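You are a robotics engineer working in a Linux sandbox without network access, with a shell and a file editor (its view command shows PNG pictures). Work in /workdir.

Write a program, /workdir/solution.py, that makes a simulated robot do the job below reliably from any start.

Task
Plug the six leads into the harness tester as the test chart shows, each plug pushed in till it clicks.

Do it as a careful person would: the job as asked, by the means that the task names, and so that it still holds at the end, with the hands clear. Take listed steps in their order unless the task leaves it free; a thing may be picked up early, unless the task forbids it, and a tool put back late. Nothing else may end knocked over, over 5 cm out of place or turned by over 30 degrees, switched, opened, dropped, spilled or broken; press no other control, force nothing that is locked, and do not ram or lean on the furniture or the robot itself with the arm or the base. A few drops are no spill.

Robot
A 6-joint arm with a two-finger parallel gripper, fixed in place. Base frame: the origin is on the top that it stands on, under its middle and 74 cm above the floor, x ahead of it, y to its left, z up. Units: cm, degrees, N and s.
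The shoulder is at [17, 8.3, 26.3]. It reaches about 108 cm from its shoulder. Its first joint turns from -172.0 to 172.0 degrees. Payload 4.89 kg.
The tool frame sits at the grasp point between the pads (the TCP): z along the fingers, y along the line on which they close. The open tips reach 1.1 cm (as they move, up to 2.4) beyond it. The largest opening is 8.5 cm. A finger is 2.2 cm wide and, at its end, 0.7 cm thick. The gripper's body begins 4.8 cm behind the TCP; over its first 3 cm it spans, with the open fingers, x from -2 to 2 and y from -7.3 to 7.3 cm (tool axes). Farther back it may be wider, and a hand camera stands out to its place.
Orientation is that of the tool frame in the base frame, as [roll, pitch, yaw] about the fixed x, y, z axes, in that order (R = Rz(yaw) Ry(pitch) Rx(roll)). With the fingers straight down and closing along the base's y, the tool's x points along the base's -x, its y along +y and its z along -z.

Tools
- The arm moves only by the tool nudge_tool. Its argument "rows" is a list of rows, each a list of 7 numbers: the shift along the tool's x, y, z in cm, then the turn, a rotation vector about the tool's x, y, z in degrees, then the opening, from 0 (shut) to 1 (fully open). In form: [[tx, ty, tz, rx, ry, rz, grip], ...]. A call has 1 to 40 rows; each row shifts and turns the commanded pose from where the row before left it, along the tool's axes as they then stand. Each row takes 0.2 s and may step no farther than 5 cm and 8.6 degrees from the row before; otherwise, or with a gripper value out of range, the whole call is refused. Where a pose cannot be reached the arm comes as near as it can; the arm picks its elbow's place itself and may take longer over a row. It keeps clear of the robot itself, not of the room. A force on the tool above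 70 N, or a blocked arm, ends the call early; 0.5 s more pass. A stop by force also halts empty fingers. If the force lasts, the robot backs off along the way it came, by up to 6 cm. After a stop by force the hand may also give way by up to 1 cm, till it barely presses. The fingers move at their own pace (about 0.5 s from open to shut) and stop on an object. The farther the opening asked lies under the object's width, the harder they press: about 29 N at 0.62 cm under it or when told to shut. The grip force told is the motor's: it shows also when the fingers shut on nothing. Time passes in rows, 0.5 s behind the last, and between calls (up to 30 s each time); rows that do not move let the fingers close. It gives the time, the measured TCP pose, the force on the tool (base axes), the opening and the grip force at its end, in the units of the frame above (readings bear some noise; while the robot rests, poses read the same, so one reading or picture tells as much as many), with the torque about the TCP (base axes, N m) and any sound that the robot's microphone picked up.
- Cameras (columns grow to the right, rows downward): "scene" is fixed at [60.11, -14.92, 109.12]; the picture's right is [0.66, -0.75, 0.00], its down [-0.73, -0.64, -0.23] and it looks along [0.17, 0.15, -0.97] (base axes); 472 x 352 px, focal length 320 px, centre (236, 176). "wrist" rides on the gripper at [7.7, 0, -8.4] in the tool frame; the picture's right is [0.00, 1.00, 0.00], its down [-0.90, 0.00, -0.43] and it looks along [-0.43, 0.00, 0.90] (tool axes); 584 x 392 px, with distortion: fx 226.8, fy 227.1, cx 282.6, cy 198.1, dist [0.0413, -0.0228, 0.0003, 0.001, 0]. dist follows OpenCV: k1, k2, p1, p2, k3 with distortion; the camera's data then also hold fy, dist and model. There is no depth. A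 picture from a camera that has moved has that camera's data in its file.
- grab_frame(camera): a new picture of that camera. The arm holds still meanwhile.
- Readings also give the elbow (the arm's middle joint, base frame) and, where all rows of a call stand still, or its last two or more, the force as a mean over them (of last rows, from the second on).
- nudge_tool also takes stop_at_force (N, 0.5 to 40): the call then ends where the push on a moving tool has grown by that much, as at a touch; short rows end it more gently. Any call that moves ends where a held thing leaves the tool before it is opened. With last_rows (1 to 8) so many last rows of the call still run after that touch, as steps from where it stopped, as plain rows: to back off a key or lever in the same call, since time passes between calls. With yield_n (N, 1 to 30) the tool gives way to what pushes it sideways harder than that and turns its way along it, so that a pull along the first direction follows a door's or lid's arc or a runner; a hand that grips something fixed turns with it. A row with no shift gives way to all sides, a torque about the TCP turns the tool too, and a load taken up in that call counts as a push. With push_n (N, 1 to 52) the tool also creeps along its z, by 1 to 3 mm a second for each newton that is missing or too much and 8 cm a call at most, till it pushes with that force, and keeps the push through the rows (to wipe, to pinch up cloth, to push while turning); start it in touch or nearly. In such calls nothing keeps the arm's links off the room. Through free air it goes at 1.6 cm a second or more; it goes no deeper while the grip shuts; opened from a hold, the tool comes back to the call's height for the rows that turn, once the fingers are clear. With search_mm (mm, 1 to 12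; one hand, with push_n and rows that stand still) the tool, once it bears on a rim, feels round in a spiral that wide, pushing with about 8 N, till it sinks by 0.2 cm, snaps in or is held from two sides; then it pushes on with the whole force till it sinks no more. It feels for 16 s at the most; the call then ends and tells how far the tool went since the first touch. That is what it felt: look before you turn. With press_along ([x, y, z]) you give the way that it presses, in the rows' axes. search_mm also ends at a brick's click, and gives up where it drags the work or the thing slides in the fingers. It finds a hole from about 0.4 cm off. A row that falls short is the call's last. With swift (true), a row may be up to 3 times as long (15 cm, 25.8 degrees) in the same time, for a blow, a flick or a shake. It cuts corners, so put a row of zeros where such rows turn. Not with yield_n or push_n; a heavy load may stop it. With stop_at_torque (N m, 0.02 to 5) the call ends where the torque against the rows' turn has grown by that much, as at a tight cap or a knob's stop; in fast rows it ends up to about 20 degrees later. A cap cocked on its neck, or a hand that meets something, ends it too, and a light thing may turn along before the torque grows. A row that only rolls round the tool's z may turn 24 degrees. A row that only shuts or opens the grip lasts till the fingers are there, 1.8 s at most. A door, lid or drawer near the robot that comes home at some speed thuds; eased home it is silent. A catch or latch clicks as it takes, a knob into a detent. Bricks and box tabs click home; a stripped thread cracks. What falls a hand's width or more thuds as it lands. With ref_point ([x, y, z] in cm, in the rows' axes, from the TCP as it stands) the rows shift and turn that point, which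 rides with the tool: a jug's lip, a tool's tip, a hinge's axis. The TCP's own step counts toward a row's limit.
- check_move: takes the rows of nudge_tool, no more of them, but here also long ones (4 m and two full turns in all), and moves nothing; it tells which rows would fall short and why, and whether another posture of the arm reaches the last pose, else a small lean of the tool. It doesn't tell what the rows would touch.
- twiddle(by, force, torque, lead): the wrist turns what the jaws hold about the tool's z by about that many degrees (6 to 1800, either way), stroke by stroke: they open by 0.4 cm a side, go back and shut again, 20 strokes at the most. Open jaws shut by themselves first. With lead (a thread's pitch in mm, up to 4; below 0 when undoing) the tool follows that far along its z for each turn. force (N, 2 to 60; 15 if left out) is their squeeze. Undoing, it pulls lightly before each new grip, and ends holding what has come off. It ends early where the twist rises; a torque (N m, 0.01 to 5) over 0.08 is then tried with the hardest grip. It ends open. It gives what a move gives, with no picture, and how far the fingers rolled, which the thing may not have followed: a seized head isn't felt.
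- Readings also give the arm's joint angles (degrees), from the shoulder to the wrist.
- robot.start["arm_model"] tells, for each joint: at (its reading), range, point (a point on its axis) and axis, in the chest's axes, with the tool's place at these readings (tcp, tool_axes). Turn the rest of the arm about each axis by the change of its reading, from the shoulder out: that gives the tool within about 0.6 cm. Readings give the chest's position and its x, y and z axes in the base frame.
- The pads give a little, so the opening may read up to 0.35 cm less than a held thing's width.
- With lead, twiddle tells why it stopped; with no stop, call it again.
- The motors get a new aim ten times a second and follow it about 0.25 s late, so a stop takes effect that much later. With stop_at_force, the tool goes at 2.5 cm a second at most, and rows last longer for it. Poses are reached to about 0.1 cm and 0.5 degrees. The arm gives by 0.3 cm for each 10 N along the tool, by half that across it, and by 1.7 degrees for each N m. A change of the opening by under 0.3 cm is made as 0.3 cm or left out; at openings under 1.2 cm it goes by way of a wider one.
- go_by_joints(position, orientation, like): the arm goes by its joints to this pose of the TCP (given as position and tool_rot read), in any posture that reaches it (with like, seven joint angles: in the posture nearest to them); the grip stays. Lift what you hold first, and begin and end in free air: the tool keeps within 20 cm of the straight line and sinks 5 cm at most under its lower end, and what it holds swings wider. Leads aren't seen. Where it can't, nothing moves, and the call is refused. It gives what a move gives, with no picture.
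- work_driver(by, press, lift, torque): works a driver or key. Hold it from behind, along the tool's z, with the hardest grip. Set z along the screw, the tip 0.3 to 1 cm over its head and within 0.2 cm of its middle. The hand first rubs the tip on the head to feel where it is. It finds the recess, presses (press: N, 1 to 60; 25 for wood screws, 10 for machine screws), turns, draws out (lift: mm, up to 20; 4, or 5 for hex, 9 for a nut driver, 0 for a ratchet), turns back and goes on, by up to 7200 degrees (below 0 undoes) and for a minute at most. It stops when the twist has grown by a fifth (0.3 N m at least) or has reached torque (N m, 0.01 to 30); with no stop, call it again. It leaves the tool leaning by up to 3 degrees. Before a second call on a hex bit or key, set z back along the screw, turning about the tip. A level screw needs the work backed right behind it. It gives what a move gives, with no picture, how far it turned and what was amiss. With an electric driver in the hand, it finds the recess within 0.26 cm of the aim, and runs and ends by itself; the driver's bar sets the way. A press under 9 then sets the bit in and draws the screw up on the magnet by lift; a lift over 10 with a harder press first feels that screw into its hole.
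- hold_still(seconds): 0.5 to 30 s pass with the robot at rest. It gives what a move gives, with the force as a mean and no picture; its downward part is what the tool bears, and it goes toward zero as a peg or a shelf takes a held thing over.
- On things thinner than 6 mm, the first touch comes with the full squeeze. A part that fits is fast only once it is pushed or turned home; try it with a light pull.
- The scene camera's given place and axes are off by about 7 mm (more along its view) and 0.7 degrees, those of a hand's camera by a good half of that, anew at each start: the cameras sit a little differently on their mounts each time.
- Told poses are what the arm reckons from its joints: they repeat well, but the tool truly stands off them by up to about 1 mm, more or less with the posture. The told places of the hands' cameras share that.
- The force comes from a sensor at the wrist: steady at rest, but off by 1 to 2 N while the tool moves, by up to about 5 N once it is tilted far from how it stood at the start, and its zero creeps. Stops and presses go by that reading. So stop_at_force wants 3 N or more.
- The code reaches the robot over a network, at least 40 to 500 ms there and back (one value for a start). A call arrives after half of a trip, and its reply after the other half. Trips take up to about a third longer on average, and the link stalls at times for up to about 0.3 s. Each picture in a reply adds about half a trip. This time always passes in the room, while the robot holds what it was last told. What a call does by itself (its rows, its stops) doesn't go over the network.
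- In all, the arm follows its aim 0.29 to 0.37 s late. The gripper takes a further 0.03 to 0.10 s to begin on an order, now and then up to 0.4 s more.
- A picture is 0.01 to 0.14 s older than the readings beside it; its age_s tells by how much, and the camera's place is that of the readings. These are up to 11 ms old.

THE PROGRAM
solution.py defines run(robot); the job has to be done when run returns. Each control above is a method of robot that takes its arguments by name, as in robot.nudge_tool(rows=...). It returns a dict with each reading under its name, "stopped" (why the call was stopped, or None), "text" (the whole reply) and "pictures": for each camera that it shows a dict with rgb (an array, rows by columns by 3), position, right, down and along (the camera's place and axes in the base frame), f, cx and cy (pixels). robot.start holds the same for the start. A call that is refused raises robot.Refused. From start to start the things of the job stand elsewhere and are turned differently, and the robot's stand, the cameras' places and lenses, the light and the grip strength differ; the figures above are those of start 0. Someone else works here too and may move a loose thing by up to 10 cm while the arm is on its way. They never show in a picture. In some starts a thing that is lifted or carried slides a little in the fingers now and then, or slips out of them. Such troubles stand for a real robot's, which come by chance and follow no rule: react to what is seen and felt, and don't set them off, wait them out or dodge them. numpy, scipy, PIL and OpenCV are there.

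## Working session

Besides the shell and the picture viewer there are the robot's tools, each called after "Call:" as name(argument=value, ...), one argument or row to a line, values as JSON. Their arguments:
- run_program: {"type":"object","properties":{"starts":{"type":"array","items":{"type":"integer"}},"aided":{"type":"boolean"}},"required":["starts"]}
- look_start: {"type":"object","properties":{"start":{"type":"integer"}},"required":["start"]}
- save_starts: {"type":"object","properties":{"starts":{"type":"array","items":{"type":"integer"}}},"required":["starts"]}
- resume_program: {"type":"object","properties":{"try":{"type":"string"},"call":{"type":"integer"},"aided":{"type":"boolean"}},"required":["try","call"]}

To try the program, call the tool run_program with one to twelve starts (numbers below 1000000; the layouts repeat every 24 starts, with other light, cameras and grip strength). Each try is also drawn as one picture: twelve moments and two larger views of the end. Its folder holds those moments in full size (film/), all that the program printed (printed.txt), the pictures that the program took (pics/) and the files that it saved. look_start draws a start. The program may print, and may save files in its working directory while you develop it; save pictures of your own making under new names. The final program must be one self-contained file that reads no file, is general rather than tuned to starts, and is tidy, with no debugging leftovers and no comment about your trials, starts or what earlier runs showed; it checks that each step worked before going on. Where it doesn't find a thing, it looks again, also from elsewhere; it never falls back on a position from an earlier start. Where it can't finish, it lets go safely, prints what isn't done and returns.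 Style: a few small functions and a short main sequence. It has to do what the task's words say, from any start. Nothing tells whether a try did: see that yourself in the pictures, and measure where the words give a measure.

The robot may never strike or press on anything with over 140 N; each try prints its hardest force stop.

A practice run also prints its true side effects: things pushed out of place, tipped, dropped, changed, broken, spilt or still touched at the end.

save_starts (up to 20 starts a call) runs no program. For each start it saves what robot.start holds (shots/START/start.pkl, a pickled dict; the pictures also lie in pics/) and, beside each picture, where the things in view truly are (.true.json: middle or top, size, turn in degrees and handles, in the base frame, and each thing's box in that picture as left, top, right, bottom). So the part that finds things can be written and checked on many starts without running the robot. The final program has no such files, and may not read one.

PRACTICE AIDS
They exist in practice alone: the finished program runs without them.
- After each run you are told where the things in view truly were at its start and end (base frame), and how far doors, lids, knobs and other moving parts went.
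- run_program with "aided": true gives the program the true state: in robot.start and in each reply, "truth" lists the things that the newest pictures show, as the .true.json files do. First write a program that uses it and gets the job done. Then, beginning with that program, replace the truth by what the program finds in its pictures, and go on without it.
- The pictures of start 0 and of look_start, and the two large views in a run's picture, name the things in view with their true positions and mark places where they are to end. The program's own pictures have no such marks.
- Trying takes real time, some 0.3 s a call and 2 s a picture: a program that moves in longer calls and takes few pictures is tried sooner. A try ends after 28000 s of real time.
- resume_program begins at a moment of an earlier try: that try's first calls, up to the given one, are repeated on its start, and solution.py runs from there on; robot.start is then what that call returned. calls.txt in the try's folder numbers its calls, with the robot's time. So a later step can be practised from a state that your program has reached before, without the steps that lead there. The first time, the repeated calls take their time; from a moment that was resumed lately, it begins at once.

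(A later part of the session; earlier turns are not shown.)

```bash
cd /workdir && ls && cat build.sh final.sh && wc -l p1_base* p2_tester* p3_see* p4_bench* p5_handle* dev.py main_a.py
```

```text
__pycache__
build.sh
data.py
dev.py
edge.py
final.sh
find0.py
geo0.py
geo1.py
geo2.py
lg.sh
lib0.py
main_a.py
main_x.py
ms.sh
old
p1_base.py
p2_tester.py
p3_see.py
p4_bench.py
p5_handle.py
pics
runs
seat.py
shots
sm.sh
sn.sh
so.sh
solution.py
start0
stats.py
tab.py
tm.py
tmp
tt.py
tv.py
vf.py
vg.py
vm.py
#!/bin/bash
cd /workdir; cat p1_base.py p2_tester.py p3_see.py p4_bench.py p5_handle.py dev.py ${1:-main_a.py} > solution.py; python -m py_compile solution.py; python -m pyflakes solution.py 2>/dev/null
#!/bin/bash
# tidy build without logging -> solution.py
cd /workdir; for f in p1_base.py p2_tester.py p3_see.py p4_bench.py p5_handle.py main_a.py; do python - $f <<'PY'
import sys,re
s=''.join(l for l in open(sys.argv[1]) if not re.match(r'\s*log\(',l))
print(s.strip('\n')+'\n\n')
PY
done | python -c "import sys;print(sys.stdin.read().rstrip('\n'))" > solution.py; python -m py_compile solution.py; python -m pyflakes solution.py 2>/dev/null; grep -n 'log(\|truth\|feel(' solution.py
  256 p1_base.py
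  121 p2_tester.py
  316 p3_see.py
  177 p4_bench.py
  772 p5_handle.py
   56 dev.py
   45 main_a.py
 1743 total
```

```bash
cd /workdir && cat p1_base.py p2_tester.py
```

```text
"""Plug six leads into the harness tester as its test chart shows.

Lengths are in cm, angles in degrees. Work is planned in the tester's frame: its origin is on the
bench under the middle of the socket face, x runs from A1 to B6, y into the tester and z up.
"""
import contextlib
import functools
import itertools
import re
from dataclasses import dataclass, replace

import cv2
import numpy as np
from scipy.ndimage import gaussian_filter1d, map_coordinates
from scipy.optimize import least_squares
from scipy.spatial.transform import Rotation

CHART = {"red": ("A1", "B2"), "blue": ("A2", "B1"), "yellow": ("A3", "B4"),
         "white": ("A4", "B5"), "orange": ("A5", "B6"), "black": ("A6", "B3")}
COLOUR_OF = {name: colour for colour, names in CHART.items() for name in names}

# The tester: its case, the two blue panels on its face and the sockets.
CASE_HALF, CASE_DEPTH, CASE_TOP = 28.0, 9.0, 10.3
PANEL_X, PANEL_Z = (1.3, 26.7), (2.46, 9.26)
SOCKET_FIRST, SOCKET_PITCH, SOCKET_Z = 3.5, 4.2, 4.65
BENCH_FRONT, BENCH_HALF = -32.0, 50.0

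# A plug, from its middle: y points to the nose.
BODY = np.array(list(itertools.product((-0.96, 0.96), (-1.2, 1.4), (-0.8, 0.8))))
NOSE = np.array(list(itertools.product((-0.7, 0.7), (1.4, 2.25), (-0.5, 0.5))))
BOOT = np.array([(x * r, y, z * r) for y, r in ((-1.2, 0.4), (-2.6, 0.25)) for x in (-1, 1) for z in (-1, 1)])
NOSE_TIP = np.array([0.0, 2.25, 0.0])
PLUG_WIDTH, LYING_Z, SEATED_Y, CABLE_Z, CABLE_LENGTH = 1.9, 0.8, -1.42, 0.25, 39.0
CELL = 0.15

# The arm and its hand.
UPPER_ARM, FOREARM, SIDE_STEP, WRIST_STEP, HAND_LENGTH = 42.5, 39.2, 13.4, 10.0, 24.2
BASE_ROOM = 16.5
FULL_OPEN, TIP, PAD_HALF = 8.5, 2.4, 1.1
CAMERA = np.array([7.7, 0.0, -8.4])
UP = np.array([0.0, 0.0, 1.0])

# Getting about: a height clear of all leads, a pose that every other is reached from, and places to look from.
SAFE_Z, APPROACH, CARRY_Z = 8.5, 6.5, 8.0
HUB = (np.array([0.0, -20.0, 14.0]), np.array([0.0, 0.0, 25.0]))
SURVEY = [(0, -19, 28), (-23, -19, 28), (23, -19, 28), (12, -27, 28), (-12, -27, 28), (-36, -10, 28), (36, -10, 28),
          (-12, -8, 22), (12, -8, 22)]

# The tilts of the hand, its (skew, roll) and the (front, lift) of its fingertips with which a plug may be held.
TILTS = (22, 32, 10, 40, 47)
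TWISTS = ((0, 0), (-14, 0), (14, 0), (0, -18), (0, 18), (0, -32), (0, 32))
HOLDS = ((0.85, 0.2), (0.85, 0.5), (0.3, 0.2), (0.3, 0.5))

# The (tilt, front, opening) with which a plug may be taken by its front or by its nose alone.
FRONT_HOLDS = ((0, 2.0, 2.7), (22, 2.0, 2.7), (40, 2.0, 2.7), (0, 2.8, 2.6), (22, 2.8, 2.6), (0, 3.7, 2.1), (12, 3.7, 2.1))

# The opening with which the fingers fill a lead's bend, their tilt, and how far to the front its plugs may be drawn.
HOOK_OPENING, HOOK_TILT, PARKING_Y = 3.4, -12, -24.0

# Offsets (x, z, roll) at which a plug is aimed till it enters, and how far a seated plug may seem to stand out.
AIMS = [(0, 0, 0), (0, 0.27, 0), (0, -0.25, 0), (0, 0, -4), (0, 0, 4), (-0.16, 0, 0), (0.16, 0, 0),
        (0, 0.55, 0), (0, -0.5, 0), (0, 0, -8), (0, 0, 8)]
FLUSH = 0.22
ROUNDS = 4


class Trouble(Exception):
    """A step did not work."""


# ---------------------------------------------------------------- geometry

def turn(axes, angles):
    return Rotation.from_euler(axes, angles, degrees=True).as_matrix()


def corners(box):
    return np.array(list(itertools.product(*box)))


def first(option):
    return option[0]


def wrap(angle):
    return (angle + 180.0) % 360.0 - 180.0


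FINGERS_DOWN = np.array([[0.0, 1.0, 0.0], [1.0, 0.0, 0.0], [0.0, 0.0, -1.0]])


def hand_axes(angles):
    """Tool axes for (heading, roll, tilt); at zero the fingers hang down, camera toward the tester."""
    return turn("ZYX", angles) @ FINGERS_DOWN


def hand_angles(axes, near):
    """The angles for some tool axes, the heading counted within half a turn of a given one."""
    heading, roll, tilt = Rotation.from_matrix(axes @ FINGERS_DOWN.T).as_euler("ZYX", degrees=True)
    return np.array([near + wrap(heading - near), roll, tilt])


def in_steps(path, step, swing):
    """A path of (place, angles) poses, filled in so that no pose lies more than a step and a swing from the next."""
    poses = [np.array(path[0], float)]
    for goal in path[1:]:
        shift, change = goal - poses[-1]
        count = max(np.linalg.norm(shift) / step, abs(change).sum() / swing, 1)
        poses += list(np.linspace(poses[-1], goal, int(np.ceil(count)) + 1)[1:])
    return poses


def socket_place(name):
    number = int(name[1])
    side, steps = (-1, 6 - number) if name[0] == "A" else (1, number - 1)
    return np.array([side * (SOCKET_FIRST + SOCKET_PITCH * steps), 0.0, SOCKET_Z])


@dataclass
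class View:
    """A picture with its camera's place and axes (right, down, along) in some frame."""
    picture: dict
    place: np.ndarray
    axes: np.ndarray

    @classmethod
    def of(cls, picture, tester=(0, 0, 0), mount=(0,) * 6):
        """The view in the frame of a tester at (x, y, yaw), with the camera mount's error taken out."""
        axes = np.column_stack([picture["right"], picture["down"], picture["along"]])
        place = picture["position"] + axes @ mount[:3] - [tester[0], tester[1], 0]
        back = turn("z", -tester[2])
        return cls(picture, back @ place, back @ axes @ Rotation.from_rotvec(mount[3:], degrees=True).as_matrix())

    def pixels(self, points):
        pic = self.picture
        local = (points - self.place) @ self.axes
        x, y = np.moveaxis(local[..., :2] / np.maximum(local[..., 2:], 1e-3), -1, 0).clip(-3, 3)
        k1, k2, p1, p2, _ = pic.get("dist", np.zeros(5))
        r2 = np.minimum(x * x + y * y, 2.8)
        gain = 1 + k1 * r2 + k2 * r2 * r2
        return np.stack([pic["f"] * (x * gain + 2 * p1 * x * y + p2 * (r2 + 2 * x * x)) + pic["cx"],
                         pic.get("fy", pic["f"]) * (y * gain + p1 * (r2 + 2 * y * y) + 2 * p2 * x * y) + pic["cy"]], -1)

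    def sees(self, points, border=6):
        pixels = self.pixels(points)
        size = np.array(self.picture["rgb"].shape[1::-1])
        return ((pixels > border) & (pixels < size - border)).all(-1)

    def flatten(self, image, xs, ys, z):
        """The image as it falls on the level plane at height z."""
        x, y = np.meshgrid(xs, ys)
        pixels = self.pixels(np.stack([x, y, np.full_like(x, z)], -1)).astype(np.float32)
        return cv2.remap(image, pixels[..., 0], pixels[..., 1], cv2.INTER_LINEAR)


# ---------------------------------------------------------------- the arm

class Arm:
    """Moves and pictures in the tester's frame."""

    def __init__(self, robot):
        self.robot = robot
        self.reply = robot.start
        self.tester = np.zeros(3)
        self.mount = np.zeros(6)
        self.mount_sides = []
        self.white = np.full(3, 180.0)
        self.hand = None
        self.opening = FULL_OPEN
        self.sounds = []
        self.shoulder = np.add(robot.start["chest position"], robot.start["arm_model"]["point"][0])

    def pose(self):
        back, joints = turn("z", -self.tester[2]), self.reply["joint angles"]
        place = back @ (np.array(self.reply["position"]) - [*self.tester[:2], 0])
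        return place, hand_angles(back @ turn("xyz", self.reply["tool_rot"]), joints[0] + 90 - joints[-1] - self.tester[2])

    def from_shoulder(self, points):
        """Points of the tester's frame as offsets from the shoulder, in the base's axes."""
        return points @ turn("z", self.tester[2]).T + [*self.tester[:2], 0] - self.shoulder

    def in_reach(self, place, angles, margin=0.25):
        """Whether the arm takes this pose in its working posture, neither stretched nor folded too far."""
        axes = turn("z", self.tester[2]) @ hand_axes(angles)
        wrist = self.from_shoulder(place) - HAND_LENGTH * axes[:, 2]
        radius = np.hypot(*wrist[:2])
        if radius < 2 * SIDE_STEP:
            return False
        swing = np.arctan2(wrist[1], wrist[0]) - np.arcsin(SIDE_STEP / radius)
        side = np.array([-np.sin(swing), np.cos(swing), 0.0])
        link = np.cross(axes[:, 2], side)
        link /= np.linalg.norm(link)
        span = np.linalg.norm(wrist - SIDE_STEP * side - WRIST_STEP * link)
        last_joint = np.degrees(np.arctan2(link @ axes[:, 1], -link @ axes[:, 0]))
        unwound = np.degrees(swing) + 90 - self.tester[2] - angles[0]
        return 17.5 < span < UPPER_ARM + FOREARM - margin and abs(unwound + wrap(last_joint - unwound)) < 171

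    def rows(self, poses):
        """Rows that lead from each pose to the next."""
        rows = []
        for (start, start_angles), (end, end_angles) in zip(poses, poses[1:]):
            back = hand_axes(start_angles).T
            spin = Rotation.from_matrix(back @ hand_axes(end_angles)).as_rotvec(degrees=True)
            rows.append([*(back @ (end - start)).tolist(), *spin.tolist(), self.opening / FULL_OPEN])
        return rows

    def call(self, control, **arguments):
        """Use one of the robot's controls, and note the clicks of plugs going in and coming out."""
        try:
            reply = getattr(self.robot, control)(**arguments)
        except self.robot.Refused as refusal:
            raise Trouble(f"a call was refused: {refusal}") from refusal
        self.sounds += re.findall("snap|pop", " ".join(re.findall("heard:.*", reply["text"])))
        return reply

    def can_follow(self, path):
        rows = self.rows(in_steps([self.pose(), *path], 8.0, 16.0))
        return "would fall short" not in self.call("check_move", rows=rows[:40])["text"]

    def move(self, *path, step=4.0, force=None):
        """Follow a path. With a force limit, say whether it got to the end; else it has to get there."""
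        poses = in_steps([self.pose(), *path], step, 7.0)
        limit = {"stop_at_force": force} if force else {}
        for first in range(0, len(poses) - 1, 40):
            stretch = poses[first:first + 41]
            self.reply = self.call("nudge_tool", rows=self.rows(stretch), **limit)
            off, askew = np.subtract(self.pose(), stretch[-1])
            arrived = np.linalg.norm(off) < 0.8 and abs(wrap(askew)).max() < 3
            if not force and not arrived:
                raise Trouble("the arm did not get to a pose")
            if self.reply["stopped"] or not arrived:
                return False
        return True

    def shift(self, offset, **options):
        place, angles = self.pose()
        return self.move((place + offset, angles), **options)

    def grip(self, opening):
        self.opening = opening
        self.reply = self.call("nudge_tool", rows=[[0, 0, 0, 0, 0, 0, opening / FULL_OPEN]])
        return self.reply["grip_width"]

    def picture(self, camera="wrist"):
        return self.call("grab_frame", camera=camera)["pictures"][camera]

    def look(self):
        return View.of(self.picture(), self.tester, self.mount)

    def centre_camera(self, aside):
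        """What is midway between the fingers seems so far to the right: the camera is off by that, and so is the tester."""
        self.mount_sides.append(self.mount[0] - aside)
        change = np.median(self.mount_sides) - self.mount[0]
        self.mount[0] += change
        self.tester[:2] += change * turn("z", self.tester[2])[:2, 0]

# ---------------------------------------------------------------- finding the tester

def tester_clues(picture, xs, ys):
    """Maps of where a picture shows the pale case top, the green bench and the blue panels, each at its height."""
    view, rgb = View.of(picture), picture["rgb"].astype(np.float32) + 8
    red, green, blue = np.moveaxis(rgb, -1, 0)
    pale = np.float32((rgb.min(2) > 0.72 * rgb.max(2)) & (green > 90))
    greens = np.float32((green > 1.35 * red) & (green > 1.05 * blue))
    panel = np.float32((blue > 1.25 * red) & (blue > 0.97 * green))
    layers = ((pale - greens - panel, CASE_TOP), (greens - pale, 0.0), (greens * (blue > 0.62 * green), 0.0), (panel, 4.0), (panel, 6.0))
    return np.array([view.flatten(image, xs, ys, z) for image, z in layers])


def spot_tester(pictures, middle, span, step, yaws):
    """The best (score, pose) about some middle for a case top over panels, with the bench before them."""
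    xs, ys = np.array(middle)[:2, None] + np.arange(-span, span + 1, step)
    top, floor, mat, low, high = sum(tester_clues(picture, xs, ys) for picture in pictures)
    parts = ((top, 1.0, (0, CASE_HALF), (0, CASE_DEPTH)), (top, -0.3, (CASE_HALF + 1, CASE_HALF + 5), (0, CASE_DEPTH)),
             (floor, 0.5, (0, CASE_HALF), (-8, -1)), (mat, 1.5, (0, 42), (-29, -1)), (low + high, 0.7, PANEL_X, (-0.6 * step, 0.6 * step)))
    grid = np.stack(np.meshgrid(*[np.arange(-52.0, 53.0, step)] * 2), -1)
    best = (-np.inf, None)
    for yaw in yaws:
        x, y = np.moveaxis(grid @ turn("z", yaw)[:2, :2], -1, 0)
        score = 0
        for image, weight, (x0, x1), (y0, y1) in parts:
            kernel = np.float32((abs(x) >= x0) & (abs(x) <= x1) & (y >= y0) & (y <= y1))
            score = score + weight * cv2.filter2D(image, -1, kernel / kernel.sum(), borderType=cv2.BORDER_CONSTANT)
        row, column = np.unravel_index(score.argmax(), score.shape)
        if score[row, column] > best[0]:
            best = (score[row, column], np.array([xs[column], ys[row], wrap(yaw)]))
    return best


def search_tester(pictures, near=None):
    """The score and the rough pose of the tester in the base frame, from all of some pictures."""
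    if near is None:
        near = spot_tester(pictures, (0, 0), 140.0, 2.0, np.arange(-180.0, 180.0, 6.0))[1]
    return spot_tester(pictures, near, 56.0, 1.0, near[2] + np.arange(-8.0, 8.5))


def panel_outline():
    """Points on the outlines of the blue panels, and their outward normals."""
    marks = []
    for side in (-1, 1):
        for x in np.linspace(PANEL_X[0] + 0.8, PANEL_X[1] - 0.8, 24):
            marks += [(side * x, 0, PANEL_Z[0], 0, 0, -1), (side * x, 0, PANEL_Z[1], 0, 0, 1)]
        for z in np.linspace(PANEL_Z[0] + 0.7, PANEL_Z[1] - 0.7, 10):
            marks += [(side * PANEL_X[0], 0, z, -side, 0, 0), (side * PANEL_X[1], 0, z, side, 0, 0)]
    return np.hsplit(np.array(marks, float), 2)


def panel_edges(view, reach):
    """Where the outline truly lies in a view: its points, their pixels and the edges' normals."""
    points, outward = panel_outline()
    pixels = view.pixels(points)
    normals = (view.pixels(points + 0.05 * np.cross(outward, [0, 1, 0])) - pixels)[:, ::-1] * [1, -1]
    normals /= np.linalg.norm(normals, axis=1, keepdims=True) + 1e-9
    scale = (normals * (view.pixels(points + 0.05 * outward) - pixels)).sum(1) / 0.05
    normals *= np.sign(scale)[:, None]
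    steps = np.arange(-reach, reach + 0.01, 0.1)
    line = pixels[:, None] + steps[:, None] * normals[:, None]
    red = cv2.GaussianBlur(view.picture["rgb"][..., 0].astype(np.float32), (0, 0), 0.7 if reach < 5 else 1.5)
    rise = np.gradient(map_coordinates(red, [line[..., 1], line[..., 0]], order=3, mode="nearest"), 0.1, axis=1)
    good = (rise.max(1) > 8) & (abs(scale) > 2.5) & view.sees(points, 8)
    return points[good], (pixels + steps[rise.argmax(1), None] * normals)[good], normals[good]


def fit_tester(arm, pictures):
    """Fit the tester's pose and the camera mount's error to the panel outlines; gives the share that fits."""
    guess = np.r_[arm.tester, arm.mount]
    for reach in (12, 8, 4, 2):
        edges = [panel_edges(View.of(p, guess[:3], guess[3:]), reach) for p in pictures]

        def misses(x):
            off = [((View.of(p, x[:3], x[3:]).pixels(points) - pixels) * normals).sum(1)
                   for p, (points, pixels, normals) in zip(pictures, edges)]
            return np.concatenate(off + [0.3 * x[3:]] * 25)

        fit = least_squares(misses, guess, loss="cauchy", f_scale=reach / 4)
        guess = fit.x
    arm.tester, arm.mount = guess[:3], guess[3:]
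    off = fit.fun[:-6 * 25]
    return (abs(off) < 1).sum() / max(len(off), 60 * len(pictures))


def rough_tester(arm):
    """Look for the tester with both cameras; while it shows poorly, look on from higher up, turning the hand."""
    pictures = list(arm.robot.start["pictures"].values())
    place, angles = arm.pose()
    for swing in (0, -75, 75):
        if search_tester(pictures)[0] > 5:
            break
        arm.move(([*place[:2], 48.0], arm.pose()[1]), ([*place[:2], 48.0], angles + [swing, 0, 0]))
        pictures.append(arm.picture())
    return search_tester(pictures)[1]


def calibrate(arm):
    """Measure the tester and the camera's mount from several views of the socket face."""
    arm.tester = rough_tester(arm)
    place, angles = arm.pose()
    arm.move(([np.clip(place[0], -15, 10), min(place[1], -18), place[2]], angles), ([0, -24, 22], (0, 0, 50)))
    pictures = [arm.picture()]
    arm.tester = search_tester(pictures, arm.tester)[1]
    if fit_tester(arm, pictures) < 0.5:
        raise Trouble("the tester's face was not recognised")
    top = np.array([[x, 2.0, CASE_TOP] for x in range(-24, 25)])
    columns, rows = View.of(pictures[0], arm.tester, arm.mount).pixels(top).round().astype(int).T
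    arm.white = np.median(pictures[0]["rgb"][rows, columns], axis=0)
    for pose in (([-12, -13, 9], (-30, 0, 55)), ([-16, -12, 8], (0, 0, 25)), ([-2, -12, 8], (35, 0, 35)),
                 ([2, -13, 8], (0, 0, 65)), ([8, -12, 8], (-35, 0, 35)), ([18, -12, 8], (0, 0, 25))):
        if arm.in_reach(*pose) and arm.can_follow([pose]):
            arm.move(pose)
            pictures.append(arm.picture())
            share = fit_tester(arm, pictures)
    if len(pictures) < 4 or share < 0.7:
        raise Trouble("the tester could not be measured")
    arm.hand = own_hand(pictures, arm.white)
    arm.move(HUB)
```

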